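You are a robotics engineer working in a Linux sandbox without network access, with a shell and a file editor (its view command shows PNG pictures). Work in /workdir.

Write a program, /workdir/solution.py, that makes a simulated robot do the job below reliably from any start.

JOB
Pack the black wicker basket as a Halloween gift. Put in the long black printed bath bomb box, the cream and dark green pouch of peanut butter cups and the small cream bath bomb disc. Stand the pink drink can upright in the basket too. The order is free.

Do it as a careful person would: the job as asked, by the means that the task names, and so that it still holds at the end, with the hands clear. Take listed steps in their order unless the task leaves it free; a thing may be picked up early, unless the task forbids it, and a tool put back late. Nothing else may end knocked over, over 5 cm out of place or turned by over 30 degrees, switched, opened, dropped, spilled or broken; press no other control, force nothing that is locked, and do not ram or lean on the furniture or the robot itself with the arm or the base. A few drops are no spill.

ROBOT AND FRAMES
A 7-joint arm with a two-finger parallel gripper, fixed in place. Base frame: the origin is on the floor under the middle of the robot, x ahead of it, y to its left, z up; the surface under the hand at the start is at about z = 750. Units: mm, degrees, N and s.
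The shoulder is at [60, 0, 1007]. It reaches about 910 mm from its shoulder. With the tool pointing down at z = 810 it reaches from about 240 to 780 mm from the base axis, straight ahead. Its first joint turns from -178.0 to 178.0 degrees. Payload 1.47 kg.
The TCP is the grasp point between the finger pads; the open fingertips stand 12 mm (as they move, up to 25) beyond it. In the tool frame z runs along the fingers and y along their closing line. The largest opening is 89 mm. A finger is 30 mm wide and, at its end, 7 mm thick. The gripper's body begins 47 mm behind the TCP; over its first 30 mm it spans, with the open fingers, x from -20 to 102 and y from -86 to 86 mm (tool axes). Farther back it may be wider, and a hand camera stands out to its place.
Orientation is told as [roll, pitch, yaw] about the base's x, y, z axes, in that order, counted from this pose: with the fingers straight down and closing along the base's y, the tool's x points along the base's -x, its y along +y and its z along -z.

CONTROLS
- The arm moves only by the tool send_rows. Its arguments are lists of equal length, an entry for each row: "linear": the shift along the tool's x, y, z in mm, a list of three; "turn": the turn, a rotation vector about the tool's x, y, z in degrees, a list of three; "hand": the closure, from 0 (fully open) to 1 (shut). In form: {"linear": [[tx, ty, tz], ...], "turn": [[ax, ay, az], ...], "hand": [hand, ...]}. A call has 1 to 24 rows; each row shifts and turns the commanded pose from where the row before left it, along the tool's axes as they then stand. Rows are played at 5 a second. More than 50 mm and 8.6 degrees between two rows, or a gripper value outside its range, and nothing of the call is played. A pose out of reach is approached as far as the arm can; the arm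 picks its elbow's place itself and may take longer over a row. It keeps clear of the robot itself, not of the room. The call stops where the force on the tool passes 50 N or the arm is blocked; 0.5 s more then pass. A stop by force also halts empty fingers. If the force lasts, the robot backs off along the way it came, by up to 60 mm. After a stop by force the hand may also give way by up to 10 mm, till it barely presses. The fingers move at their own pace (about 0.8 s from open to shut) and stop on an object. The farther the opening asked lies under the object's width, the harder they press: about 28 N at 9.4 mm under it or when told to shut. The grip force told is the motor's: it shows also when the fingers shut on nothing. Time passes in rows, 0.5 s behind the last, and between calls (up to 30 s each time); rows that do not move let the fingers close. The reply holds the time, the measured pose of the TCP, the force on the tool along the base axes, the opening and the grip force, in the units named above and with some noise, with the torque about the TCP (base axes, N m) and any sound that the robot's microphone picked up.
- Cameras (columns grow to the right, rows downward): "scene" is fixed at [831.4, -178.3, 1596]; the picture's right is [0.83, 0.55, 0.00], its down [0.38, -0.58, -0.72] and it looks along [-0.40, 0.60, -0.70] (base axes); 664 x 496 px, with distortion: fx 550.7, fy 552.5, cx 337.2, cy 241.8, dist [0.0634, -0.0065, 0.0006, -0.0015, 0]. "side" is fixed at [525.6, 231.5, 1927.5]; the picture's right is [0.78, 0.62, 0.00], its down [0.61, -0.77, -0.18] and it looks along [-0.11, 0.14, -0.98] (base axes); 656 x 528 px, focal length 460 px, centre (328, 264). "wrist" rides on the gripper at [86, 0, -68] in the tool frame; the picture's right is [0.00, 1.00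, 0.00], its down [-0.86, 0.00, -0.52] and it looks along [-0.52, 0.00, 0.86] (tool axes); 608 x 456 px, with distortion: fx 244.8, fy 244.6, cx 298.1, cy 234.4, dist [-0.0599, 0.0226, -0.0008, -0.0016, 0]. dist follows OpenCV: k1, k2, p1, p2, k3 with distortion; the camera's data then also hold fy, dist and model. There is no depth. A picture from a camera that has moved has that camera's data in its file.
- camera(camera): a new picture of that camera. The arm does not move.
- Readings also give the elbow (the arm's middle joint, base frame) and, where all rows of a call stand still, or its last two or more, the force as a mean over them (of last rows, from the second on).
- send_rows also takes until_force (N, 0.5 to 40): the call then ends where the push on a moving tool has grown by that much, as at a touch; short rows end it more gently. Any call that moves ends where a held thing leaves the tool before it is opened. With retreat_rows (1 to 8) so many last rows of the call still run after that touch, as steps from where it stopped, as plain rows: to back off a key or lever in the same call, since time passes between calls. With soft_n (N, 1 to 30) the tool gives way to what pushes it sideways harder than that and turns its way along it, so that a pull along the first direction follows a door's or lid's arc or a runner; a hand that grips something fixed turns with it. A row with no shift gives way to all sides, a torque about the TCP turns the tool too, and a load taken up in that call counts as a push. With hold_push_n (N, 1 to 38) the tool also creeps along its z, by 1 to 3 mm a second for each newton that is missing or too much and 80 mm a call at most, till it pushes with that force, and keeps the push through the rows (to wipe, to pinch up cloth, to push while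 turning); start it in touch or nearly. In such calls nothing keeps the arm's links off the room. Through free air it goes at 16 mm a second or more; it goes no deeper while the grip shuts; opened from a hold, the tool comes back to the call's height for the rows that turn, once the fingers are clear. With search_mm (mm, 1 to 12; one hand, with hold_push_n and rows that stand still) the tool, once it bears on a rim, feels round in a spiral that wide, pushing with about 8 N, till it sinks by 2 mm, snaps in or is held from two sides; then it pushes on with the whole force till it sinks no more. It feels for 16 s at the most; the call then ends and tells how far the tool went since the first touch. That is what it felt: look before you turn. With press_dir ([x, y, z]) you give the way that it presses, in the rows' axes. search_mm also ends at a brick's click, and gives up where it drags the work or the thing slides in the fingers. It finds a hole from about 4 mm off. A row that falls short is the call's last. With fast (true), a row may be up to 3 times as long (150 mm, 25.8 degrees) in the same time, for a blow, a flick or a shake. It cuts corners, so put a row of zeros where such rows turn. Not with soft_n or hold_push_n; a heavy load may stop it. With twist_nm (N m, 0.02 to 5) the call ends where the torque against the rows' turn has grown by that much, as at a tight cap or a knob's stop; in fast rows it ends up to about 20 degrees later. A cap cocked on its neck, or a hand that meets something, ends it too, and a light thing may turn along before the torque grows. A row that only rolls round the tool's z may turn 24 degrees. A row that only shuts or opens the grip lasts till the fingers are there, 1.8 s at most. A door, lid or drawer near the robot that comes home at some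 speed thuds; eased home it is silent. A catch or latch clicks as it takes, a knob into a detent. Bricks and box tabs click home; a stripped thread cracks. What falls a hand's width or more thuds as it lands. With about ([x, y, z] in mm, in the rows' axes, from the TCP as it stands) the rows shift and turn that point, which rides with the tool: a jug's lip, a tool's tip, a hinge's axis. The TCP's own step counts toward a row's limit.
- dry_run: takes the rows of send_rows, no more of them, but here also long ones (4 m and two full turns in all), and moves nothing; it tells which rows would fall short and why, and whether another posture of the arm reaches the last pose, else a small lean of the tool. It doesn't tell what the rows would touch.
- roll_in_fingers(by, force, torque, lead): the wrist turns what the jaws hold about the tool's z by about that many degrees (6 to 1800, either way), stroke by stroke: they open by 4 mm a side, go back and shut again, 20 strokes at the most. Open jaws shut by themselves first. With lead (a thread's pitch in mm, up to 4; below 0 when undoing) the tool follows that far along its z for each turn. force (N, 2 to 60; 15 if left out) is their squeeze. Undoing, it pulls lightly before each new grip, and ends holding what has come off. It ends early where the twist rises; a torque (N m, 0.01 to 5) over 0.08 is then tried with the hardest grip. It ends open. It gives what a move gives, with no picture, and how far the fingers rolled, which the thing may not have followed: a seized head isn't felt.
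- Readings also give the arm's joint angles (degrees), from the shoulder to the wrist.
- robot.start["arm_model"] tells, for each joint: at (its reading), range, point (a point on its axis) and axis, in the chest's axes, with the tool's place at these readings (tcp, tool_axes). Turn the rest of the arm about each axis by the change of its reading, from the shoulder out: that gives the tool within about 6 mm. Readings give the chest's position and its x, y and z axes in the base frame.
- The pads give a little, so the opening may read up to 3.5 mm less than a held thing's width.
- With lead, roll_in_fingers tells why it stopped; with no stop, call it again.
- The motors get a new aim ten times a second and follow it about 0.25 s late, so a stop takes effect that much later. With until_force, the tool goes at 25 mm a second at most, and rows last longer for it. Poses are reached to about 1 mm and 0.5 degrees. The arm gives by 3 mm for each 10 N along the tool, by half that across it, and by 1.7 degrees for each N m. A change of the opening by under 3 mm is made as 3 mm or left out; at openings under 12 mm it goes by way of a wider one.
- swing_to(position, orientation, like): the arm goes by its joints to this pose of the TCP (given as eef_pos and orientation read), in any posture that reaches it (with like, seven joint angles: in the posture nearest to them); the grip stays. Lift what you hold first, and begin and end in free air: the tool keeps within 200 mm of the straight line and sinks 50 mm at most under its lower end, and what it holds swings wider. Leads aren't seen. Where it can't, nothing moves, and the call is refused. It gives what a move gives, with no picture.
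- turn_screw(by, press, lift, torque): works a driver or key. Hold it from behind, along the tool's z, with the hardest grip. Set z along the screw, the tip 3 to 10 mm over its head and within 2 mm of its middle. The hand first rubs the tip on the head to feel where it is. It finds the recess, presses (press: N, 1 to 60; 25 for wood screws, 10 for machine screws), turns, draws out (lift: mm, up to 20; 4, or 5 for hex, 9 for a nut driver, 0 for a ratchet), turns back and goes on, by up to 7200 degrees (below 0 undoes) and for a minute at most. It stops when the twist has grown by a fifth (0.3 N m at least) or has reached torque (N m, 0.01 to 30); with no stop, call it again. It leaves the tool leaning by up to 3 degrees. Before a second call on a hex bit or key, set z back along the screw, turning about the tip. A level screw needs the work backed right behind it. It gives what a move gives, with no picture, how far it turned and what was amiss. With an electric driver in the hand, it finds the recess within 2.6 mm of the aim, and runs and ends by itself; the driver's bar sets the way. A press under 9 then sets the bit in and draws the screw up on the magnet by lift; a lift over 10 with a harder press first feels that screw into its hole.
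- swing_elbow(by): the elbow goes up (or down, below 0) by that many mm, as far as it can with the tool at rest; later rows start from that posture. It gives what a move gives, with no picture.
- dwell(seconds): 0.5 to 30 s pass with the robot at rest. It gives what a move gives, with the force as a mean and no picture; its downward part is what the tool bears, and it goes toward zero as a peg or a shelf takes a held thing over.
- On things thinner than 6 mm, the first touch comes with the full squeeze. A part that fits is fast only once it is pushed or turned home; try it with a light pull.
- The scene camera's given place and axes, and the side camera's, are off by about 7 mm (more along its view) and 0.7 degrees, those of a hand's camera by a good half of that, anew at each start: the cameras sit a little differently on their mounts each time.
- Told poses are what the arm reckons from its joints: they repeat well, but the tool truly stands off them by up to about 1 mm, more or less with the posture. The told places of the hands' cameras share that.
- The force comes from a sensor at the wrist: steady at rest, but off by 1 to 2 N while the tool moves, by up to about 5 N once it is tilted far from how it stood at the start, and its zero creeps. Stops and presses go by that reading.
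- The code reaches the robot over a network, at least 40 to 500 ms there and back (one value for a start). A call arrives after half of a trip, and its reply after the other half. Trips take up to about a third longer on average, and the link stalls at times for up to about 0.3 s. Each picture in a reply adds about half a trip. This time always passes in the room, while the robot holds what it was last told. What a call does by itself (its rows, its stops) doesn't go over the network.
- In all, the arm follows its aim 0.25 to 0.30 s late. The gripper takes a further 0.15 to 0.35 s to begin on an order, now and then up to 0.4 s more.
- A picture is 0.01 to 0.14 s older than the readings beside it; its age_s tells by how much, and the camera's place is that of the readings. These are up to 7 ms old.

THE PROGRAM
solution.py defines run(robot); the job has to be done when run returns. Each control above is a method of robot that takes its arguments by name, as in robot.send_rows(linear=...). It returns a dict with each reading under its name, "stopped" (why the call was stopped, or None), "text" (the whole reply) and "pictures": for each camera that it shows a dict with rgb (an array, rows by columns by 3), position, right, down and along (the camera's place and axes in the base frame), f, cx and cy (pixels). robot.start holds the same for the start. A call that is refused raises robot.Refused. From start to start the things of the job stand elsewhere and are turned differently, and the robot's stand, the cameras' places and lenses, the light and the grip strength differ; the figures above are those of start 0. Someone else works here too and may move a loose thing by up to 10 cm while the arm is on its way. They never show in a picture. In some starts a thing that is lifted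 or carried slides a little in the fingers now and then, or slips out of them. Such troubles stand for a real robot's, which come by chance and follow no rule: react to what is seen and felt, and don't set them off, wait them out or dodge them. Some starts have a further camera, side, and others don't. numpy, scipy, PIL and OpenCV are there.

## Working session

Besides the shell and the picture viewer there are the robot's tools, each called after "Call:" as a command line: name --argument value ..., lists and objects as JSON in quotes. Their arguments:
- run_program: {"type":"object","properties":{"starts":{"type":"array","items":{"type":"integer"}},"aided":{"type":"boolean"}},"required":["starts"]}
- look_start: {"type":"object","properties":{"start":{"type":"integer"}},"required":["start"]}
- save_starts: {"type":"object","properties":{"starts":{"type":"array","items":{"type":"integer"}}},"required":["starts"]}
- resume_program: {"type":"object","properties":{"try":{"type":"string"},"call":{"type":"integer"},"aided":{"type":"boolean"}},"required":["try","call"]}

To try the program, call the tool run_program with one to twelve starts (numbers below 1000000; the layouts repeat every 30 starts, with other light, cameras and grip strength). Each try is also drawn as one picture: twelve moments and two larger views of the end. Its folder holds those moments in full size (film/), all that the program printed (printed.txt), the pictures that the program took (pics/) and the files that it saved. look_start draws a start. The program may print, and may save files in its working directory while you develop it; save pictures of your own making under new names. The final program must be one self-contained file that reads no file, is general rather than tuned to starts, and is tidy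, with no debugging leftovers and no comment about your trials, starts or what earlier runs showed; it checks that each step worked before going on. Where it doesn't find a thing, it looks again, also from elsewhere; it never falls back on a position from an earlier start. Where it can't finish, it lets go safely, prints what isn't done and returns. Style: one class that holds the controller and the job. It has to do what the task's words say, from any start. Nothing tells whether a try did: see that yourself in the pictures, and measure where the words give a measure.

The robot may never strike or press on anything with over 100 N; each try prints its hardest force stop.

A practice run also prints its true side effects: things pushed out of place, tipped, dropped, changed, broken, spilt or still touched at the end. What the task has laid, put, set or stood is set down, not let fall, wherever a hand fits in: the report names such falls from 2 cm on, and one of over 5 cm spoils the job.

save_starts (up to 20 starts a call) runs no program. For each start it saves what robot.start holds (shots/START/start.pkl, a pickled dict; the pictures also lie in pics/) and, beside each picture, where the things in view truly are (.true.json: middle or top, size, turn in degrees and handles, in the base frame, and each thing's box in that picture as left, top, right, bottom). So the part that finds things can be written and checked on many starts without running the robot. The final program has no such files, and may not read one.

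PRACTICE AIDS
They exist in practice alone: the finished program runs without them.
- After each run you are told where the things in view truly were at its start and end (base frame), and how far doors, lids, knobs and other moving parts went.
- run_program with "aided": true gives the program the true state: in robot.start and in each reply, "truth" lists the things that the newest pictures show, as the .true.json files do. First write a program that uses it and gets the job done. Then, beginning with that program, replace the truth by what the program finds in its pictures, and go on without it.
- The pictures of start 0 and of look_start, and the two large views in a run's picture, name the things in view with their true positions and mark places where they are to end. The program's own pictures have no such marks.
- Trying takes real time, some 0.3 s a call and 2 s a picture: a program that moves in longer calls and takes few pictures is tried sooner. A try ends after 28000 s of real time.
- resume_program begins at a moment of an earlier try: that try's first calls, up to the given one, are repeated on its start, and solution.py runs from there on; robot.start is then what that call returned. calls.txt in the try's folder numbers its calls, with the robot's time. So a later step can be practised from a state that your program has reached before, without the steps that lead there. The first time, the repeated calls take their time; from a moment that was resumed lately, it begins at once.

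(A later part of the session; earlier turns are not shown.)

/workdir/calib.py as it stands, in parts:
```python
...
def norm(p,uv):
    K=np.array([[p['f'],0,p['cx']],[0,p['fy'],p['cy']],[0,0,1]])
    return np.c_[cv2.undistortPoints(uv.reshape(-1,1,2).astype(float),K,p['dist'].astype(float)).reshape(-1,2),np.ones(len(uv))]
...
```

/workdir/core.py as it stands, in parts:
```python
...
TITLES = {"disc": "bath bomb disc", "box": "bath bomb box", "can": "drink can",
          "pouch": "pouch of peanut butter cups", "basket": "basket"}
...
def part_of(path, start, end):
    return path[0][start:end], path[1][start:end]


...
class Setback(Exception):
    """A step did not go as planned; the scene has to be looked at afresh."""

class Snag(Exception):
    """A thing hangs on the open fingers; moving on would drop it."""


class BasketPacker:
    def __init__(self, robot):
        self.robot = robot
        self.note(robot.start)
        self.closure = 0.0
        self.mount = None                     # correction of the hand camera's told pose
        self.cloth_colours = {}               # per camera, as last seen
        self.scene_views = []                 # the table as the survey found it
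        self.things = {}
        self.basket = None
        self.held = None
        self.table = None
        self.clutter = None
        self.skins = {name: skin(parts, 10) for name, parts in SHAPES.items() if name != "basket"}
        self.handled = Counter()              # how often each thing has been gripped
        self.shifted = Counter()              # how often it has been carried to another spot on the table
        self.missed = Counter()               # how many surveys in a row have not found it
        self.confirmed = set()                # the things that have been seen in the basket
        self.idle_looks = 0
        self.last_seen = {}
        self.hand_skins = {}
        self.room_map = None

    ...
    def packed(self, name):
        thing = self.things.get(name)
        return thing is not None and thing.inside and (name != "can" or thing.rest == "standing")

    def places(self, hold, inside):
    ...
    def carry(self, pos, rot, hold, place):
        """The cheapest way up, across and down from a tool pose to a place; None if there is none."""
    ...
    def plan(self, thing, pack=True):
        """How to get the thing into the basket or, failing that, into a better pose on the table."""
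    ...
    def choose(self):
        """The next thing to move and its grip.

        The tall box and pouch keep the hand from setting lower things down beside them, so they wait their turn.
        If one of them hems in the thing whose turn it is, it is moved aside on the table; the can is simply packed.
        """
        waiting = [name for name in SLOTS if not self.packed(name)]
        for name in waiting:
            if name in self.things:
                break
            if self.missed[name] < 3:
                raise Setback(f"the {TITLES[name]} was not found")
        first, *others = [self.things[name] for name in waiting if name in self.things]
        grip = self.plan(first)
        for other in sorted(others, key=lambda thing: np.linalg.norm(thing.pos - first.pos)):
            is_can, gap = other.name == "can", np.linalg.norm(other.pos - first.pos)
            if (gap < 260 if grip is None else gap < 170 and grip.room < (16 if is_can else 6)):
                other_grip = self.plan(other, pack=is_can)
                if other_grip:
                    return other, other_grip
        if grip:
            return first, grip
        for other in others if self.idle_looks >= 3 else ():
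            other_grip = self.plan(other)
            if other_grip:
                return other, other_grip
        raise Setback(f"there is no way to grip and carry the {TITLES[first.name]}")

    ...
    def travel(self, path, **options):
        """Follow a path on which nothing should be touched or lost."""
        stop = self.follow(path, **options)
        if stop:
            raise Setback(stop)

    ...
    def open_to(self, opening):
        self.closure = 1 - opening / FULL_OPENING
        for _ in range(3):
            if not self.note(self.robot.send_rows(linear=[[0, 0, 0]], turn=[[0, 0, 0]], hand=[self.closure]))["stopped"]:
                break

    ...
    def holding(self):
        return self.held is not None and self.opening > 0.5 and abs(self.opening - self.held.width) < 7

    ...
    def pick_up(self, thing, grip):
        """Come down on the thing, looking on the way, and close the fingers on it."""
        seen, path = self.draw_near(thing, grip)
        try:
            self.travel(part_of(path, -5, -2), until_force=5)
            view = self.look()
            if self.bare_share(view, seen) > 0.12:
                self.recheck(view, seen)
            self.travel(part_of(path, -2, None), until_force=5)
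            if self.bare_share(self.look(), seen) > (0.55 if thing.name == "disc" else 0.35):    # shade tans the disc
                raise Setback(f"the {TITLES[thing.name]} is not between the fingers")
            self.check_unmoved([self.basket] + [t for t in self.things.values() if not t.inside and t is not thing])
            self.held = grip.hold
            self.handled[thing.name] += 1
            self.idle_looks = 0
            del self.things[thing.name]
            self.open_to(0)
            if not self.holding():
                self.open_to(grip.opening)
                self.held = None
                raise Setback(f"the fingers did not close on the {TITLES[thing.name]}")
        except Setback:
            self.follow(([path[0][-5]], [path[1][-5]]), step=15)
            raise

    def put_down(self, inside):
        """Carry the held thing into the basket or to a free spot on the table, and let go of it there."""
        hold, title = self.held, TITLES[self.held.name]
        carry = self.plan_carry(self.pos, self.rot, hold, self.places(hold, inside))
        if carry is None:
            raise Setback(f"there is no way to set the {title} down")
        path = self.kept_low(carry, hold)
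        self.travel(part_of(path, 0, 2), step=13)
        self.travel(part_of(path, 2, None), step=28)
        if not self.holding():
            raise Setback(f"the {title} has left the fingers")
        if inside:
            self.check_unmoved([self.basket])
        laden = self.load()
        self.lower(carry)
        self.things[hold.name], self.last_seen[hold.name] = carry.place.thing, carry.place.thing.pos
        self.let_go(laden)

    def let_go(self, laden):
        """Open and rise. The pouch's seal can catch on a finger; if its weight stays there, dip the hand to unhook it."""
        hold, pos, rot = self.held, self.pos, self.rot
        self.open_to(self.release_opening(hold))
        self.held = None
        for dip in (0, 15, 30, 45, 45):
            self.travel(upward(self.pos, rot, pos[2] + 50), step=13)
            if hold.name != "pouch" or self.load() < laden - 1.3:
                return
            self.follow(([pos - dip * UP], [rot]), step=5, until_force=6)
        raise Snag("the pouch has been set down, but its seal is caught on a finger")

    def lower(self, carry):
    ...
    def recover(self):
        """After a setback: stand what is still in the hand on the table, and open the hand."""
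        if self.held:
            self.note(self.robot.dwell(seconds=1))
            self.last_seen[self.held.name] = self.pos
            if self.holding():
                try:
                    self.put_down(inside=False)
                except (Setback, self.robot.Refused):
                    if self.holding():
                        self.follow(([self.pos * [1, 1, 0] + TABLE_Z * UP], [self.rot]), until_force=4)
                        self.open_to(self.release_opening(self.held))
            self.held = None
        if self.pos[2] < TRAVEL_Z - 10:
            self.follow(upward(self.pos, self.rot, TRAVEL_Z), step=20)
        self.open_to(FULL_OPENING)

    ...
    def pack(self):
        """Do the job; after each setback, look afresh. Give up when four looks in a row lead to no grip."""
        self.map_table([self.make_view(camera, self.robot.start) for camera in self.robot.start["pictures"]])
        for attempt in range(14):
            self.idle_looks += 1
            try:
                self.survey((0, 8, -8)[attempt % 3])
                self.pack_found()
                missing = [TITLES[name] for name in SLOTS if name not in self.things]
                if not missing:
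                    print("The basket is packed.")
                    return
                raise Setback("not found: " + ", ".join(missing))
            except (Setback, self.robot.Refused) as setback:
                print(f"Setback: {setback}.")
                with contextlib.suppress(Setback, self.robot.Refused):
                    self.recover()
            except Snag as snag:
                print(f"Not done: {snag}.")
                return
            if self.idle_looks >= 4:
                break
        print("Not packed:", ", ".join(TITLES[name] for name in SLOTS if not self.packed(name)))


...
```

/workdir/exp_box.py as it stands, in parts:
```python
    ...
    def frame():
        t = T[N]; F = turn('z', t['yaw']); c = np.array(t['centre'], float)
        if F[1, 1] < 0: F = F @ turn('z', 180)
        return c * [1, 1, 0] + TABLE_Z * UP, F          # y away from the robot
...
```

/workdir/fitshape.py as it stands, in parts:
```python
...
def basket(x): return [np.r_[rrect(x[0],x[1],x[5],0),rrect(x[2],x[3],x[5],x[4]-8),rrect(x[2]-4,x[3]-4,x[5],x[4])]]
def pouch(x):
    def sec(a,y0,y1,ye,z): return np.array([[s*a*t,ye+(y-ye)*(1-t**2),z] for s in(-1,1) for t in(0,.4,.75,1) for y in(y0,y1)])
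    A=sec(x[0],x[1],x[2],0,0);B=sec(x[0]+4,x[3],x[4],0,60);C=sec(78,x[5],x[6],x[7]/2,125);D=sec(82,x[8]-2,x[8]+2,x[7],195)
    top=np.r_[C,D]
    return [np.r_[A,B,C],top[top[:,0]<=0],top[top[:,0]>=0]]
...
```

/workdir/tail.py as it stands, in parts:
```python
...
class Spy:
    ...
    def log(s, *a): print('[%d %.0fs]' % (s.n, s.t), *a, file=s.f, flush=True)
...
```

View /workdir/runs/043_start1/film.png

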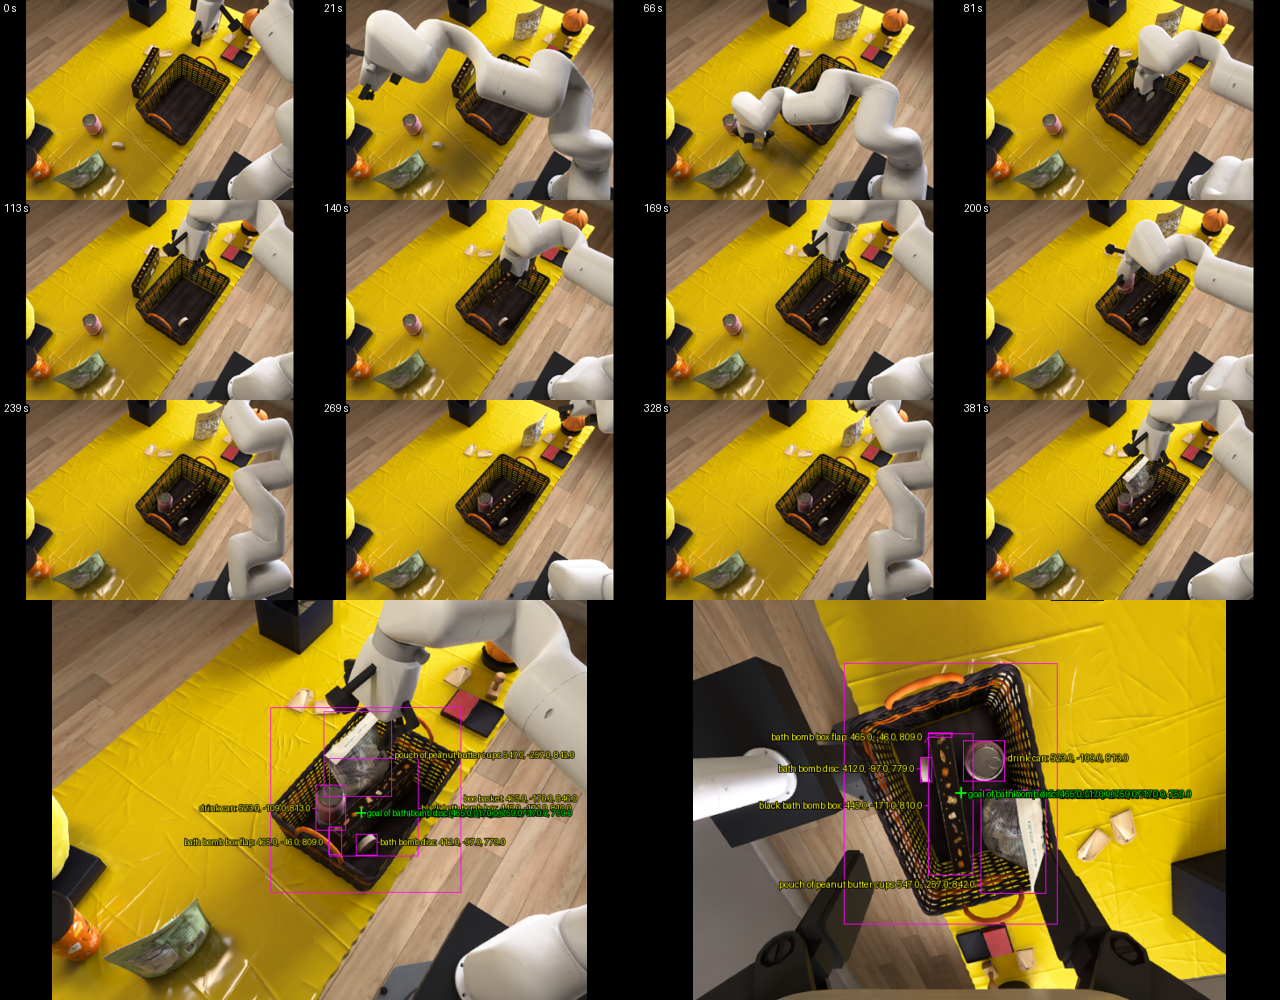

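```bash
cd /workdir; for s in 1 20; do awk '/PLAN.*pouch/{f=1} f' runs/043_start$s/log.txt | grep -vE "find (basket|can|box|disc)|unmoved|refit 2" | cut -c1-210; echo; done
```

```text
[96 232s] PLAN uv [66. 49.] pouch standing in s tilt 40 lean 10 w 2 room 98.0 cost 100 122 j [-45.  63.  -0.  45. -42.  39.  79.] 1s
[100 242s] refit 1 pouch s [ 605. -658.] y68 q0.74-0.16 bare0.12 px8753 green0.01 ERR [-14.8   5.8] yaw 12 tilt 0 z 847.0 shift 13 turn 8
[102 246s] last pouch s [ 612. -646.] y68 q0.48-0.16 bare0.24 px12790 green0.03 ERR [-1.8  4. ] yaw 12 tilt 0 z 847.0
[102 246s] refit 1 pouch s [ 605. -659.] y68 q0.63-0.14 bare0.15 px12453 green0.03 ERR [-15.8   5.2] yaw 12 tilt 0 z 847.0 shift 14 turn -1
[104 250s] last pouch s [ 612. -646.] y68 q0.61-0.32 bare0.18 px18567 green0.03 ERR [-1.8  4. ] yaw 12 tilt 0 z 847.0
[106 253s] open_to 0 tcp [ 606.7 -644.3  928.6] open 1.5 gf 20 j [-47.  59.   0.  52. -41.  30.  73.] | at [618.0, -644.0, 846.0] tilt None slide [-7.5  8.2 -4.8]
[106 253s] LOW 39:194 199:25 209:25 229:24 249:164
[108 258s] STOP send_rows  row 6: the held thing left the tool [569.9, -522.2, 968.0] [0.1, -0.5, -0.1] open 0.0
[108 258s] PRINT Setback: stopped in row 6: the held thing left the tool; the commanded pose is now the measured one.
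[133 298s] after tcp [ 495.6  283.6 1149.9] open 88.8 gf 0 j [  25.   13.    7.   70.    3.   98. -101.] | at [564.0, -627.0, 845.0] tilt None [0.1, -0.5, 0.0]
[137 310s] find pouch s [ 562. -631.] y73 q0.63-0.22 bare0.15 px13696 green0.08 ERR [-4.3  0.6] yaw None tilt None z 845.0 belief 0.53 next 0.19 standing [473.4 571.1]
[137 310s] PLAN uv [66. 49.] pouch standing in s tilt 25 lean 12 w 2 room 98.0 cost 62 83 j [-49.  61.  -0.  41. -16.  55.  48.] 3s
[141 328s] refit 1 pouch s [ 562. -617.] y74 q0.86-0.42 bare0.08 px7535 green0.05 ERR [8.8 4.8] yaw None tilt None z 845.0 shift 14 turn 1
[143 332s] last pouch s [ 558. -630.] y74 q0.71-0.40 bare0.15 px12481 green0.04 ERR [-4.2  5.1] yaw None tilt None z 845.0
[143 332s] refit 1 pouch s [ 556. -619.] y78 q0.75-0.39 bare0.13 px12492 green0.03 ERR [6.4 9.1] yaw None tilt None z 845.0 shift 11 turn 4
[145 335s] last pouch s [ 558. -630.] y74 q0.81-0.36 bare0.09 px23906 green0.04 ERR [-4.2  5.1] yaw None tilt None z 845.0
[147 339s] open_to 0 tcp [ 553.1 -628.6  919.8] open 1.5 gf 21 j [-47.  58.  -4.  47. -12.  51.  45.] | at [559.0, -625.0, 845.0] tilt None slide [-7.   1.5  0.4]
[147 339s] LOW 168:146 248:238
[152 350s] load 2.3 1188.2
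[152 350s] lower tcp [ 513.4 -235.7 1188.2] open 1.5 gf 21 j [-20.   5.   4.  78. -25.  93.  81.] | at [513.0, -241.0, 1073.0] tilt None slide [-13.3  -0.4  42. ]
[155 367s] open_to 89.0 tcp [ 512.5 -234.5  914.3] open 88.8 gf 0 j [-20.   8.   1. 119. -32.  53. 100.] | at [545.0, -255.0, 841.0] tilt None slide [ 13.3 -35.4   8.1]
[157 371s] load 0.1 964.6
[157 371s] after tcp [ 512.6 -234.3  964.6] open 88.8 gf 0 j [-20.   5.   2. 115. -29.  60.  96.] | at [547.0, -257.0, 842.0] tilt None [0.2, -0.5, -0.1]
[162 380s] PRINT The basket is packed.
[162 380s] END real 814

[125 305s] PLAN uv [66. 49.] pouch standing in s tilt 35 lean 10 w 2 room 98.0 cost 49 71 j [ 11.  60.   0.  42. -32.  59.  65.] 1s
[129 314s] refit 1 pouch s [853.  49.] y308 q0.80-0.10 bare0.10 px7286 green0.06 ERR [9.5 2.9] yaw 4 tilt 0 z 847.0 shift 6 turn 0
[131 317s] last pouch s [850.  53.] y308 q0.69-0.18 bare0.18 px11385 green0.04 ERR [4.5 2.9] yaw 4 tilt 0 z 847.0
[131 317s] refit 1 pouch s [855.  49.] y307 q0.71-0.16 bare0.17 px11328 green0.04 ERR [10.5  4. ] yaw 3 tilt 0 z 847.0 shift 6 turn -1
[133 320s] last pouch s [850.  53.] y308 q0.65-0.28 bare0.19 px17133 green0.03 ERR [4.5 2.9] yaw 4 tilt 0 z 847.0
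[135 322s] open_to 0 tcp [850.4  56.9 926.8] open 1.5 gf 25 j [ 12.  61.  -2.  41. -30.  60.  65.] | at [847.0, 55.0, 846.0] tilt None slide [-1.6  3.6  0.5]
[135 322s] LOW 133:93 253:236
[137 326s] STOP send_rows  row 5: the held thing left the tool [809.8, 54.3, 1047.2] [-1.6, 0.1, 0.3] open 0.0
[137 326s] PRINT Setback: stopped in row 5: the held thing left the tool; the commanded pose is now the measured one.
[162 358s] after tcp [ 304.8  458.9 1150.1] open 88.5 gf 0 j [  55.   13.    6.   70.    4.   98. -101.] | at [838.0, 65.0, 845.0] tilt None [0.2, 0.3, 0.0]
[166 369s] find pouch s [839.  61.] y310 q0.80-0.19 bare0.05 px41784 green0.12 ERR [ 3.6 -2.2] yaw None tilt None z 845.0 belief 0.74 next 0.10 standing [100.6 940.7]
[166 369s] PLAN uv [66. 49.] pouch standing in s tilt 40 lean 0 w 2 room 98.0 cost 38 60 j [ 13.  58.   0.  46. -40.  62.  78.] 1s
[170 384s] refit 1 pouch s [842.  63.] y311 q0.83-0.24 bare0.08 px7152 green0.07 ERR [3.6 1.7] yaw None tilt None z 845.0 shift 4 turn 1
[172 387s] last pouch s [842.  63.] y311 q0.76-0.26 bare0.13 px11185 green0.07 ERR [3.6 1.7] yaw None tilt None z 845.0
[172 387s] refit 1 pouch s [848.  58.] y311 q0.79-0.26 bare0.11 px11046 green0.06 ERR [11.6  2.7] yaw None tilt None z 845.0 shift 8 turn 0
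[174 390s] last pouch s [842.  63.] y311 q0.87-0.41 bare0.08 px17892 green0.07 ERR [3.6 1.7] yaw None tilt None z 845.0
[176 393s] open_to 0 tcp [841.1  63.3 929.1] open 1.5 gf 24 j [ 14.  59.  -1.  46. -40.  61.  77.] | at [836.0, 63.0, 845.0] tilt None slide [-4.4  4.3 -0.1]
[176 393s] LOW 163:82 253:233
[180 401s] load 2.0 1182.2
[180 401s] lower tcp [ 563.9  228.  1182.2] open 1.5 gf 25 j [ 38.  16.   4.  71. -41.  96.  92.] | at [560.0, 231.0, 1091.0] tilt None slide [-10.    1.3   4.5]
[182 415s] STOP send_rows  row 22: FORCE [565.1, 230.1, 932.1] [-1.8, 0.0, 0.3] open 1.5
[183 418s] open_to 89.0 tcp [565.1 230.  931.2] open 88.9 gf 0 j [ 33.  19.   6. 104. -47.  67. 116.] | at [566.0, 243.0, 851.0] tilt None slide [-7.  -8.4 -7.3]
[185 421s] load 0.2 982.4
[185 421s] after tcp [564.7 229.8 982.4] open 88.9 gf 0 j [ 33.  16.   7. 101. -44.  72. 111.] | at [567.0, 244.0, 851.0] tilt None [-2.0, -0.2, -0.2]
[190 429s] PRINT The basket is packed.
[190 429s] END real 914
```

```bash
cd /workdir; grep -l "left the tool" runs/0[0-4]*/log.txt | while read f; do echo "$f: $(grep -B8 'STOP.*left the tool' $f | grep -E 'open_to 0|STOP.*left' | sed -E 's/j \[[^]]*\]//; s/send_rows//; s/the held thing left the tool//; s/\| at.*slide/slide/' | cut -c1-110 | tr '\n' ' ')"; done | cut -c1-330
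```

```text
runs/007_start15/log.txt: [24 46s] open_to 0 tcp [470.4  -3.2 835.6] open 65.5 gf 28  | at [468.0, -3.0, 808.0] tilt 0 [25 48s] STOP  stopped in row 5: ; the commanded pose is now the measured one [470.3, -2.9, 945.7] [0.4, 0.4,  
runs/007_start3/log.txt: [121 232s] open_to 0 tcp [ 590.6 -336.2  927.3] open 1.6 gf 25  | at [599.0, -327.0, 845.0] tilt None [122 234s] STOP  stopped in row 5: ; the commanded pose is now the measured one [590.8, -335.1, 1038.7] [-0.8, 
runs/008_start15/log.txt: [100 216s] open_to 0 tcp [ 109.8 -752.1  928.1] open 1.6 gf 25  slide [ 0.9 -9.8  1.9] [101 218s] STOP   row 6:  [109.6, -740.6, 996.7] [-0.4, -0.2, 0.6] open 0.0 
runs/008_start3/log.txt: [29 53s] open_to 0 tcp [360.5 546.3 782.1] open 16.0 gf 28  slide [-1.8 -0.1 -1.1] [30 56s] STOP   row 6:  [360.0, 546.4, 854.9] [0.1, -0.2, 0.2] open 0.0 
runs/009_start11/log.txt: [76 174s] open_to 0 tcp [ 552.9 -214.6  835.2] open 65.9 gf 23  slide [ 0.5 -0.2 -0.1] [78 178s] STOP   row 6:  [552.8, -214.6, 1031.1] [0.5, 0.5, 0.5] open 5.5 
runs/009_start4/log.txt: [240 514s] open_to 0 tcp [658.5 408.7 928.3] open 2.0 gf 21  slide [-5.8 22.2  5.4] [241 516s] STOP   row 4:  [651.2, 404.2, 972.3] [0.4, 0.7, -0.1] open 0.0 [278 586s] open_to 0 tcp [639.1 383.8 927.7] open 1.6 gf 20  slide [-3.3  1.6  5.7] [280 589s] STOP   row 2:  [618.8, 370.3, 1029.6] [0.6, 0.5, -1.
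runs/009_start6/log.txt: [98 229s] STOP   row 1:  [852.4, 45.4, 927.9] [0.3, 0.2, 0.1] open 13.6 [136 298s] open_to 0 tcp [826.6  36.4 928.2] open 1.7 gf 24  slide [-0.7 20.1  2.6] [141 314s] STOP   row 9:  [495.5, 235.8, 1028.5] [0.5, 0.2, 0.0] open 0.0 
runs/009_start9/log.txt: [29 63s] open_to 0 tcp [466.7  24.1 781.4] open 50.8 gf 27  slide [-2.2  0.2  0.1] [31 69s] STOP   row 15:  [436.4, -51.4, 1021.6] [-0.2, 0.3, -0.1] open 14.0 [114 257s] open_to 0 tcp [ 557.5 -400.8  830.8] open 35.3 gf 27  slide [0.2 0.6 0.8] [116 262s] STOP   row 8:  [504.3, -357.7, 1022.5] [-0.7, 0.1,
runs/011_start14/log.txt: [55 108s] STOP   row 1:  [565.2, 592.2, 829.4] [0.3, 0.4, 0.3] open 35.1 [80 167s] open_to 0 tcp [321.7 603.9 835.2] open 65.2 gf 28  slide [-0.5  0.7 -0.5] [82 172s] STOP   row 12:  [362.1, 531.1, 1027.5] [0.3, 0.3, 0.7] open 13.6 
runs/013_start13/log.txt: [29 43s] STOP   row 1:  [562.1, -367.5, 1004.8] [0.0, -0.1, -0.1] open 0.0 
runs/013_start8/log.txt: [56 86s] STOP   row 3:  [365.8, -463.4, 1010.2] [0.5, 0.1, -0.2] open 0.0 
runs/016_start10/log.txt: [23 38s] STOP   row 7:  [697.1, 57.2, 809.1] [0.4, 0.1, 0.5] open 0.0 [33 50s] STOP   row 1:  [700.2, 76.0, 804.7] [0.1, -1.4, 5.7] open 2.0 [35 52s] STOP   row 4:  [699.3, 78.0, 813.9] [0.3, 0.0, 0.2] open 0.0 
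runs/023_start10/log.txt: [101 211s] STOP   row 5:  [682.9, 83.3, 788.0] [-0.2, -0.4, -0.4] open 39.6 [133 260s] STOP   row 4:  [647.9, 62.6, 786.2] [-0.4, -0.2, -0.4] open 39.6 [141 273s] STOP   row 5:  [661.8, 76.1, 788.2] [-0.3, -0.6, -0.3] open 39.6 
runs/025_start8/log.txt: [9 57s] STOP   row 9:  [699.7, 132.7, 914.4] [0.4, 0.3, -0.5] open 0.0 
runs/026_start8/log.txt: [14 65s] STOP   row 2:  [698.9, 90.8, 906.0] [0.6, -0.1, -0.4] open 0.0 
runs/029_start9/log.txt: [98 806s] open_to 0 tcp [ 764.8 -225.5  785.2] open 66.1 gf 27  slide [0.4 0.3 0.3] [100 812s] STOP   row 17:  [720.7, -237.8, 842.3] [-1.2, 1.0, 0.5] open 0.0 [504 1694s] open_to 0 tcp [ 653.7 -401.1  784.5] open 64.8 gf 27  slide [-1.1 -0.1 -0.6] [509 1703s] STOP   row 1:  [638.4, -398.2, 841.2] [0.1, 
runs/032_start9/log.txt: [193 1012s] open_to 0 tcp [ 719.7 -238.5  835.6] open 65.1 gf 26  slide [2.5 0.8 1.1] [195 1016s] STOP   row 5:  [655.5, -227.7, 878.2] [-1.5, 0.5, -0.2] open 0.0 
runs/033_start20/log.txt: [32 63s] open_to 0 tcp [315.8 479.6 834.8] open 65.7 gf 28  slide [ 0.2 -0.4  0.4] [34 68s] STOP   row 13:  [378.1, 431.8, 1075.1] [-0.4, 0.2, -0.1] open 8.7 [287 600s] open_to 0 tcp [141.2 536.8 781.6] open 49.8 gf 28  slide [ 1.2 -0.2  0.1] [289 604s] STOP   row 10:  [140.5, 546.4, 835.8] [-0.1, 0.3, 
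runs/033_start4/log.txt: [32 58s] open_to 0 tcp [173.1 467.5 781.6] open 50.4 gf 24  slide [ 1.1 -0.4  1. ] [34 62s] STOP   row 8:  [213.4, 433.6, 954.7] [0.0, 0.0, 0.2] open 13.1 
runs/041_start1/log.txt: [9 18s] STOP   row 4:  [587.7, -624.4, 980.1] [-0.3, -0.3, -0.2] open 0.0 
runs/041_start20/log.txt: [14 30s] STOP   row 1:  [703.7, 32.3, 1098.7] [-0.2, 0.3, -0.5] open 0.0 
runs/041_start6/log.txt: [16 37s] STOP   row 8:  [738.8, 31.5, 993.2] [-0.4, 0.3, -1.6] open 29.9 [18 40s] STOP   row 4:  [738.7, 31.0, 984.2] [0.2, 0.2, 0.4] open 30.4 
runs/043_start1/log.txt: [106 253s] open_to 0 tcp [ 606.7 -644.3  928.6] open 1.5 gf 20  slide [-7.5  8.2 -4.8] [108 258s] STOP   row 6:  [569.9, -522.2, 968.0] [0.1, -0.5, -0.1] open 0.0 
runs/043_start20/log.txt: [135 322s] open_to 0 tcp [850.4  56.9 926.8] open 1.5 gf 25  slide [-1.6  3.6  0.5] [137 326s] STOP   row 5:  [809.8, 54.3, 1047.2] [-1.6, 0.1, 0.3] open 0.0 
```

Call:
run_program --starts '[85,86,87,88,89,60,62,63,65,67,68,75]' --aided true

```text
start 85: the program ran to its end; ended at 250 s after 120 calls; force stops 0; side effects: none; picture: runs/044_start85/film.png
truly, at the start (base frame, mm): black bath bomb box middle [660.0, 538.0, 804.0], turned 30.0 degrees; boo basket middle [414.0, 315.0, 846.0], turned 135.0 degrees; pouch of peanut butter cups middle [707.0, 178.0, 847.0], turned 83.0 degrees; drink can middle [421.0, 742.0, 807.0], turned 102.0 degrees; basket top [414.0, 315.0, 756.0], turned 135.0 degrees; bath bomb disc middle [216.0, 512.0, 773.0], turned -39.0 degrees
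truly, at the end (base frame, mm): black bath bomb box middle [399.0, 303.0, 810.0], turned 126.0 degrees; boo basket middle [414.0, 315.0, 846.0], turned 135.0 degrees; pouch of peanut butter cups middle [497.0, 312.0, 851.0]; drink can middle [405.0, 404.0, 813.0], turned 73.0 degrees; basket top [414.0, 315.0, 756.0], turned 135.0 degrees; bath bomb disc middle [300.0, 341.0, 779.0], turned -165.0 degrees; bath bomb box flap middle [325.0, 405.0, 809.0], turned to 0.0 degrees (shut 0.0, open 150.0)
truly, parts that move: ink pad lid turns from 0 (shut) to 180 (open) degrees: 180 at the start, 180 to 180 on the way, 180 at the end; bath bomb box flap turns from 0 (shut) to 150 (open) degrees: 0 at the start, 0 to 0 on the way, 0 at the end
The basket is packed.

start 86: the program ran to its end; ended at 290 s after 121 calls; force stops 0; side effects: none; picture: runs/044_start86/film.png
truly, at the start (base frame, mm): black bath bomb box middle [603.0, 513.0, 804.0], turned -84.0 degrees; boo basket middle [414.0, 244.0, 846.0], turned 135.0 degrees; pouch of peanut butter cups middle [750.0, 77.0, 847.0], turned -19.0 degrees; drink can middle [231.0, 480.0, 807.0], turned -148.0 degrees; basket top [414.0, 244.0, 756.0], turned 135.0 degrees; bath bomb disc middle [149.0, 558.0, 773.0], turned 153.0 degrees
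truly, at the end (base frame, mm): black bath bomb box middle [402.0, 242.0, 810.0], turned -47.0 degrees; boo basket middle [414.0, 244.0, 846.0], turned 135.0 degrees; pouch of peanut butter cups middle [513.0, 233.0, 851.0]; drink can middle [408.0, 322.0, 813.0], turned -128.0 degrees; basket top [414.0, 244.0, 756.0], turned 135.0 degrees; bath bomb disc middle [356.0, 210.0, 779.0], turned -60.0 degrees; bath bomb box flap middle [488.0, 148.0, 809.0], turned to 0.0 degrees (shut 0.0, open 150.0)
truly, parts that move: bath bomb box flap turns from 0 (shut) to 150 (open) degrees: 0 at the start, 0 to 0 on the way, 0 at the end; ink pad lid turns from 0 (shut) to 180 (open) degrees: 180 at the start, 180 to 180 on the way, 180 at the end
The basket is packed.

start 87: the program ran to its end; ended at 322 s after 120 calls; force stops 0; side effects: none; picture: runs/044_start87/film.png
truly, at the start (base frame, mm): black bath bomb box middle [696.0, 176.0, 804.0], turned -114.0 degrees; boo basket middle [415.0, 80.0, 846.0], turned 90.0 degrees; pouch of peanut butter cups middle [571.0, -294.0, 847.0], turned 21.0 degrees; drink can middle [461.0, 367.0, 807.0], turned -90.0 degrees; basket top [415.0, 80.0, 756.0], turned 90.0 degrees; bath bomb disc middle [593.0, 356.0, 773.0], turned -44.0 degrees
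truly, at the end (base frame, mm): black bath bomb box middle [399.0, 95.0, 810.0], turned -99.0 degrees; boo basket middle [415.0, 80.0, 846.0], turned 90.0 degrees; pouch of peanut butter cups middle [453.0, 15.0, 851.0]; drink can middle [470.0, 148.0, 813.0], turned 30.0 degrees; basket top [415.0, 80.0, 756.0], turned 90.0 degrees; bath bomb disc middle [367.0, 157.0, 779.0], turned -91.0 degrees; bath bomb box flap middle [380.0, -30.0, 809.0], turned to 0.0 degrees (shut 0.0, open 150.0)
truly, parts that move: bath bomb box flap turns from 0 (shut) to 150 (open) degrees: 0 at the start, 0 to 0 on the way, 0 at the end; pumpkin lamp button slides from 0 (shut) to 2 (open) mm: -0 at the start, -0 to -0 on the way, -0 at the end; ink pad lid turns from 0 (shut) to 180 (open) degrees: 180 at the start, 180 to 180 on the way, 180 at the end
The basket is packed.

start 88: the program ran to its end; ended at 271 s after 122 calls; force stops 0; side effects: none; picture: runs/044_start88/film.png
truly, at the start (base frame, mm): black bath bomb box middle [585.0, 540.0, 804.0], turned -14.0 degrees; boo basket middle [414.0, 315.0, 846.0], turned 135.0 degrees; pouch of peanut butter cups middle [830.0, 231.0, 847.0], turned -169.0 degrees; drink can middle [230.0, 583.0, 807.0], turned 16.0 degrees; basket top [414.0, 315.0, 756.0], turned 135.0 degrees; bath bomb disc middle [133.0, 614.0, 773.0], turned 64.0 degrees
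truly, at the end (base frame, mm): black bath bomb box middle [399.0, 299.0, 810.0], turned 126.0 degrees; boo basket middle [414.0, 315.0, 846.0], turned 135.0 degrees; pouch of peanut butter cups middle [491.0, 308.0, 846.0]; drink can middle [404.0, 401.0, 813.0], turned -14.0 degrees; basket top [414.0, 315.0, 756.0], turned 135.0 degrees; bath bomb disc middle [349.0, 290.0, 779.0], turned -55.0 degrees; bath bomb box flap middle [324.0, 401.0, 809.0], turned to 0.0 degrees (shut 0.0, open 150.0)
truly, parts that move: bath bomb box flap turns from 0 (shut) to 150 (open) degrees: 0 at the start, 0 to 0 on the way, 0 at the end; ink pad lid turns from 0 (shut) to 180 (open) degrees: 180 at the start, 180 to 180 on the way, 180 at the end; pumpkin lamp button slides from 0 (shut) to 2 (open) mm: -0 at the start, -0 to -0 on the way, -0 at the end
The basket is packed.

start 89: the program ran to its end; ended at 260 s after 121 calls; force stops 0; side effects: none; picture: runs/044_start89/film.png
truly, at the start (base frame, mm): black bath bomb box middle [801.0, 169.0, 804.0], turned -42.0 degrees; boo basket middle [415.0, 80.0, 846.0], turned 90.0 degrees; pouch of peanut butter cups middle [528.0, -421.0, 847.0], turned 98.0 degrees; drink can middle [304.0, 322.0, 807.0], turned -3.0 degrees; basket top [415.0, 80.0, 756.0], turned 90.0 degrees; bath bomb disc middle [517.0, 405.0, 773.0], turned 39.0 degrees
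truly, at the end (base frame, mm): black bath bomb box middle [398.0, 90.0, 810.0], turned -99.0 degrees; boo basket middle [415.0, 80.0, 846.0], turned 90.0 degrees; pouch of peanut butter cups middle [468.0, 2.0, 851.0]; drink can middle [470.0, 154.0, 813.0], turned 72.0 degrees; basket top [415.0, 80.0, 756.0], turned 90.0 degrees; bath bomb disc middle [362.0, 154.0, 779.0], turned 90.0 degrees; bath bomb box flap middle [379.0, -35.0, 809.0], turned to -0.0 degrees (shut 0.0, open 150.0)
truly, parts that move: pumpkin lamp button slides from 0 (shut) to 2 (open) mm: -0 at the start, -0 to -0 on the way, -0 at the end; bath bomb box flap turns from 0 (shut) to 150 (open) degrees: 0 at the start, 0 to 0 on the way, -0 at the end; ink pad lid turns from 0 (shut) to 180 (open) degrees: 180 at the start, 180 to 180 on the way, 180 at the end
The basket is packed.

start 60: the program ran to its end; ended at 279 s after 121 calls; force stops 0; side effects: none; picture: runs/044_start60/film.png
truly, at the start (base frame, mm): black bath bomb box middle [653.0, 571.0, 804.0], turned -157.0 degrees; boo basket middle [449.0, 350.0, 846.0], turned 135.0 degrees; pouch of peanut butter cups middle [696.0, 200.0, 847.0], turned 36.0 degrees; drink can middle [434.0, 744.0, 807.0], turned 10.0 degrees; basket top [449.0, 350.0, 756.0], turned 135.0 degrees; bath bomb disc middle [130.0, 675.0, 773.0], turned 111.0 degrees
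truly, at the end (base frame, mm): black bath bomb box middle [433.0, 349.0, 810.0], turned -54.0 degrees; boo basket middle [449.0, 350.0, 846.0], turned 135.0 degrees; pouch of peanut butter cups middle [525.0, 337.0, 851.0]; drink can middle [452.0, 444.0, 813.0], turned -21.0 degrees; basket top [449.0, 350.0, 756.0], turned 135.0 degrees; bath bomb disc middle [361.0, 366.0, 779.0], turned -43.0 degrees; bath bomb box flap middle [508.0, 246.0, 809.0], turned to 0.0 degrees (shut 0.0, open 150.0)
truly, parts that move: bath bomb box flap turns from 0 (shut) to 150 (open) degrees: 0 at the start, 0 to 0 on the way, 0 at the end; ink pad lid turns from 0 (shut) to 180 (open) degrees: 180 at the start, 180 to 180 on the way, 180 at the end; kitchen scale tare button slides from 0 (shut) to 2 (open) mm: -0 at the start, -0 to -0 on the way, -0 at the end
The basket is packed.

start 62: the program ran to its end; ended at 391 s after 156 calls; force stops 0; side effects: none; picture: runs/044_start62/film.png
truly, at the start (base frame, mm): black bath bomb box middle [578.0, 571.0, 804.0], turned -24.0 degrees; boo basket middle [449.0, 279.0, 846.0], turned 135.0 degrees; pouch of peanut butter cups middle [735.0, 137.0, 847.0], turned -53.0 degrees; drink can middle [185.0, 515.0, 807.0], turned 11.0 degrees; basket top [449.0, 279.0, 756.0], turned 135.0 degrees; bath bomb disc middle [158.0, 415.0, 773.0], turned 162.0 degrees
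truly, at the end (base frame, mm): black bath bomb box middle [439.0, 264.0, 810.0], turned -54.0 degrees; boo basket middle [449.0, 279.0, 846.0], turned 135.0 degrees; pouch of peanut butter cups middle [520.0, 271.0, 851.0]; drink can middle [449.0, 366.0, 813.0], turned 27.0 degrees; basket top [449.0, 279.0, 756.0], turned 135.0 degrees; bath bomb disc middle [337.0, 308.0, 779.0], turned -15.0 degrees; bath bomb box flap middle [514.0, 162.0, 809.0], turned to 0.0 degrees (shut 0.0, open 150.0)
truly, parts that move: bath bomb box flap turns from 0 (shut) to 150 (open) degrees: 0 at the start, 0 to 0 on the way, 0 at the end; ink pad lid turns from 0 (shut) to 180 (open) degrees: 180 at the start, 180 to 180 on the way, 180 at the end
Setback: the drink can is not where it was.
The basket is packed.

start 63: the program ran to its end; ended at 260 s after 123 calls; force stops 0; side effects: none; picture: runs/044_start63/film.png
truly, at the start (base frame, mm): black bath bomb box middle [829.0, 120.0, 804.0], turned 1.0 degrees; boo basket middle [415.0, 80.0, 846.0], turned 90.0 degrees; pouch of peanut butter cups middle [606.0, -325.0, 847.0], turned 108.0 degrees; drink can middle [714.0, 397.0, 807.0], turned 4.0 degrees; basket top [415.0, 80.0, 756.0], turned 90.0 degrees; bath bomb disc middle [362.0, 546.0, 773.0], turned -9.0 degrees
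truly, at the end (base frame, mm): black bath bomb box middle [398.0, 67.0, 810.0], turned 81.0 degrees; boo basket middle [415.0, 80.0, 846.0], turned 90.0 degrees; pouch of peanut butter cups middle [473.0, 5.0, 847.0]; drink can middle [475.0, 152.0, 813.0], turned -26.0 degrees; basket top [415.0, 80.0, 756.0], turned 90.0 degrees; bath bomb disc middle [350.0, 165.0, 779.0], turned -180.0 degrees; bath bomb box flap middle [418.0, 192.0, 809.0], turned to 0.0 degrees (shut 0.0, open 150.0)
truly, parts that move: pumpkin lamp button slides from 0 (shut) to 2 (open) mm: -0 at the start, -0 to -0 on the way, -0 at the end; bath bomb box flap turns from 0 (shut) to 150 (open) degrees: 0 at the start, 0 to 0 on the way, 0 at the end; ink pad lid turns from 0 (shut) to 180 (open) degrees: 180 at the start, 180 to 180 on the way, 180 at the end
The basket is packed.

start 65: the program ran to its end; ended at 253 s after 120 calls; force stops 0; side effects: none; picture: runs/044_start65/film.png
truly, at the start (base frame, mm): black bath bomb box middle [434.0, 668.0, 804.0], turned -83.0 degrees; boo basket middle [414.0, 315.0, 846.0], turned 135.0 degrees; pouch of peanut butter cups middle [797.0, 160.0, 847.0], turned 131.0 degrees; drink can middle [91.0, 470.0, 807.0], turned 123.0 degrees; basket top [414.0, 315.0, 756.0], turned 135.0 degrees; bath bomb disc middle [127.0, 608.0, 773.0], turned 163.0 degrees
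truly, at the end (base frame, mm): black bath bomb box middle [397.0, 304.0, 810.0], turned -54.0 degrees; boo basket middle [414.0, 315.0, 846.0], turned 135.0 degrees; pouch of peanut butter cups middle [494.0, 325.0, 851.0]; drink can middle [409.0, 406.0, 813.0], turned 64.0 degrees; basket top [414.0, 315.0, 756.0], turned 135.0 degrees; bath bomb disc middle [306.0, 333.0, 779.0], turned 60.0 degrees; bath bomb box flap middle [472.0, 202.0, 809.0], turned to -0.0 degrees (shut 0.0, open 150.0)
truly, parts that move: bath bomb box flap turns from 0 (shut) to 150 (open) degrees: 0 at the start, 0 to 0 on the way, -0 at the end; ink pad lid turns from 0 (shut) to 180 (open) degrees: 180 at the start, 180 to 180 on the way, 180 at the end; pumpkin lamp button slides from 0 (shut) to 2 (open) mm: -0 at the start, -0 to -0 on the way, -0 at the end
The basket is packed.

start 67: the program ran to its end; ended at 302 s after 154 calls; force stops 0; side effects: none; picture: runs/044_start67/film.png
truly, at the start (base frame, mm): black bath bomb box middle [691.0, 482.0, 804.0], turned 91.0 degrees; boo basket middle [414.0, 244.0, 846.0], turned 135.0 degrees; pouch of peanut butter cups middle [772.0, 64.0, 847.0], turned -172.0 degrees; drink can middle [83.0, 416.0, 807.0], turned 108.0 degrees; basket top [414.0, 244.0, 756.0], turned 135.0 degrees; bath bomb disc middle [105.0, 546.0, 773.0], turned -100.0 degrees
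truly, at the end (base frame, mm): black bath bomb box middle [398.0, 229.0, 810.0], turned -54.0 degrees; boo basket middle [414.0, 244.0, 846.0], turned 135.0 degrees; pouch of peanut butter cups middle [505.0, 223.0, 847.0]; drink can middle [404.0, 338.0, 813.0], turned 131.0 degrees; basket top [414.0, 244.0, 756.0], turned 135.0 degrees; bath bomb disc middle [322.0, 257.0, 779.0], turned 136.0 degrees
truly, parts that move: ink pad lid turns from 0 (shut) to 180 (open) degrees: 180 at the start, 180 to 180 on the way, 180 at the end; bath bomb box flap turns from 0 (shut) to 150 (open) degrees: 0 at the start, 0 to 0 on the way, -0 at the end; pumpkin lamp button slides from 0 (shut) to 2 (open) mm: -0 at the start, -0 to -0 on the way, -0 at the end
Setback: the drink can is not where it was.
The basket is packed.

start 68: the program ran to its end; ended at 261 s after 121 calls; force stops 0; side effects: none; picture: runs/044_start68/film.png
truly, at the start (base frame, mm): black bath bomb box middle [790.0, -140.0, 804.0], turned 37.0 degrees; boo basket middle [415.0, -120.0, 846.0], turned 90.0 degrees; pouch of peanut butter cups middle [384.0, -402.0, 847.0], turned 171.0 degrees; drink can middle [394.0, 344.0, 807.0], turned -123.0 degrees; basket top [415.0, -120.0, 756.0], turned 90.0 degrees; bath bomb disc middle [337.0, 226.0, 773.0], turned 41.0 degrees
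truly, at the end (base frame, mm): black bath bomb box middle [396.0, -120.0, 810.0], turned -99.0 degrees; boo basket middle [415.0, -120.0, 846.0], turned 90.0 degrees; pouch of peanut butter cups middle [458.0, -162.0, 849.0]; drink can middle [472.0, -52.0, 813.0], turned -168.0 degrees; basket top [415.0, -120.0, 756.0], turned 90.0 degrees; bath bomb disc middle [360.0, -43.0, 779.0], turned 90.0 degrees; bath bomb box flap middle [377.0, -245.0, 809.0], turned to -0.0 degrees (shut 0.0, open 150.0)
truly, parts that move: bath bomb box flap turns from 0 (shut) to 150 (open) degrees: 0 at the start, 0 to 0 on the way, -0 at the end; ink pad lid turns from 0 (shut) to 180 (open) degrees: 180 at the start, 180 to 180 on the way, 180 at the end
The basket is packed.

start 75: the program ran to its end; ended at 293 s after 121 calls; force stops 0; side effects: none; picture: runs/044_start75/film.png
truly, at the start (base frame, mm): black bath bomb box middle [576.0, -562.0, 804.0], turned -114.0 degrees; boo basket middle [279.0, -308.0, 846.0], turned 45.0 degrees; pouch of peanut butter cups middle [127.0, -750.0, 847.0], turned 95.0 degrees; drink can middle [467.0, 6.0, 807.0], turned 123.0 degrees; basket top [279.0, -308.0, 756.0], turned 45.0 degrees; bath bomb disc middle [414.0, -62.0, 773.0], turned -154.0 degrees
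truly, at the end (base frame, mm): black bath bomb box middle [267.0, -292.0, 810.0], turned 36.0 degrees; boo basket middle [279.0, -308.0, 846.0], turned 45.0 degrees; pouch of peanut butter cups middle [259.0, -391.0, 851.0]; drink can middle [366.0, -296.0, 813.0], turned 78.0 degrees; basket top [279.0, -308.0, 756.0], turned 45.0 degrees; bath bomb disc middle [322.0, -199.0, 779.0], turned 45.0 degrees; bath bomb box flap middle [369.0, -217.0, 809.0], turned to 0.0 degrees (shut 0.0, open 150.0)
truly, parts that move: bath bomb box flap turns from 0 (shut) to 150 (open) degrees: 0 at the start, 0 to 0 on the way, 0 at the end; ink pad lid turns from 0 (shut) to 180 (open) degrees: 180 at the start, 180 to 180 on the way, 180 at the end; pumpkin lamp button slides from 0 (shut) to 2 (open) mm: -0 at the start, -0 to -0 on the way, -0 at the end
The basket is packed.
```

```bash
cd /workdir; cp core.py core_v5.py; python - <<'EOF'
s=open('core.py').read()
def rep(a,b,n=1):
    global s
    assert s.count(a)==n,(a,s.count(a)); s=s.replace(a,b)
rep('''        return thing is not None and thing.inside and (name != "can" or thing.rest == "standing")
''','''        return (thing is not None and thing.inside and name not in self.fallen
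                and (name != "can" or thing.rest == "standing"))
''')
rep('''        self.confirmed = set() ''','''        self.fallen = set()                   # the things that have slipped out and not been set down since
        self.confirmed = set() ''')
rep('''        grip = self.plan(first)
        for other in sorted(''','''        grip = self.plan(first)
        if grip is None and first.inside and first.name in self.fallen:
            self.fallen.remove(first.name)
            raise Setback(f"the {TITLES[first.name]} fell into the basket and cannot be gripped there")
        for other in sorted(''')
rep('''        self.let_go(laden)
''','''        self.fallen.discard(hold.name)
        self.let_go(laden)
''')
rep('''            if self.holding():
                try:
''','''            if not self.holding():
                self.fallen.add(self.held.name)
            else:
                try:
''')
rep('''            del self.things[thing.name]
            self.open_to(0)
''','''            del self.things[thing.name]
            self.confirmed.discard(thing.name)
            self.open_to(0)
''')
rep('''

class Snag(Exception):
    """A thing hangs on the open fingers; moving on would drop it."""
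''','')
rep('''        raise Snag("the pouch has been set down, but its seal is caught on a finger")
''','''        self.snagged = True
        raise Setback("the pouch stands, but its seal is caught on a finger")
''')
rep('''                with contextlib.suppress(Setback, self.robot.Refused):
                    self.recover()
            except Snag as snag:
                print(f"Not done: {snag}.")
                return
''','''                if self.snagged:
                    print("Not done: the hand cannot be taken clear without dropping the pouch.")
                    return
                with contextlib.suppress(Setback, self.robot.Refused):
                    self.recover()
''')
rep('''        self.held = None
        self.table = None
''','''        self.held = None
        self.snagged = False
        self.table = None
''')
open('core.py','w').write(s)
EOF
cat > drop.py <<'EOF'

# ---- stress test: let chosen things fall during their first carry
class Drop(Dev):
    def kept_low(s, carry, hold):
        p = super().kept_low(carry, hold)
        if hold.name in s.drops and carry.place.thing.inside:
            f = s.drops.pop(hold.name); d = np.r_[0, np.cumsum(np.linalg.norm(np.diff(p[0], axis=0), axis=1))]
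            k = max(2, int(np.searchsorted(d, f * d[-1] if f <= 1 else f)) + 1)
            s.travel(part_of(p, 0, 2), step=13); s.travel(part_of(p, 2, k), step=28)
            s.robot.log('DROP', hold.name, f, s.pos, 'uv', (s.basket.frame.T @ (s.pos - s.basket.pos))[:2])
            BasketPacker.open_to(s, min(hold.width + 8, 89) if hold.name != 'pouch' else 14); BasketPacker.open_to(s, 0)
            raise Setback('dropped on purpose')
        return p
def run(robot):
    spy = Spy(robot); d = Drop(spy); t0 = time.time(); rng = np.random.default_rng(int(abs(robot.start['pictures']['scene']['position'][0]) * 10) + SEED)
    d.drops = {n: round(float(rng.uniform(*SPAN)), 2) for n in rng.permutation(WHICH)[:COUNT]}
    import builtins
    globals()['print'] = lambda *a, **k: builtins.print(*a, **k) if k else spy.log('PRINT', *a)
    try: d.pack()
    except Exception: spy.log(traceback.format_exc()); builtins.print(traceback.format_exc()[-300:])
    spy.log('END real %.0f' % (time.time() - t0))
    pickle.dump(spy.views, open('views.pkl', 'wb'))
EOF
cat > key.sh <<'EOF'
for d in "$@"; do echo "== $d"; grep -E "MOVED|PRINT|NOTFOUND|DROP|left the|Error|Trace|PLAN|END" $d/log.txt | grep -v "on purpose" | sed -E 's/ j \[.*//; s/uv \[[^]]*\] //; s/; the commanded.*//; s/PRINT (Setback: )?//' | cut -c1-130; done
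EOF
(cat core.py tail.py drop.py; echo "SEED, SPAN, WHICH, COUNT = 0, (0.15, 0.75), ['disc', 'box', 'can', 'pouch'], 2") > solution.py; python -c "import solution"
```

```text
(no output)
```

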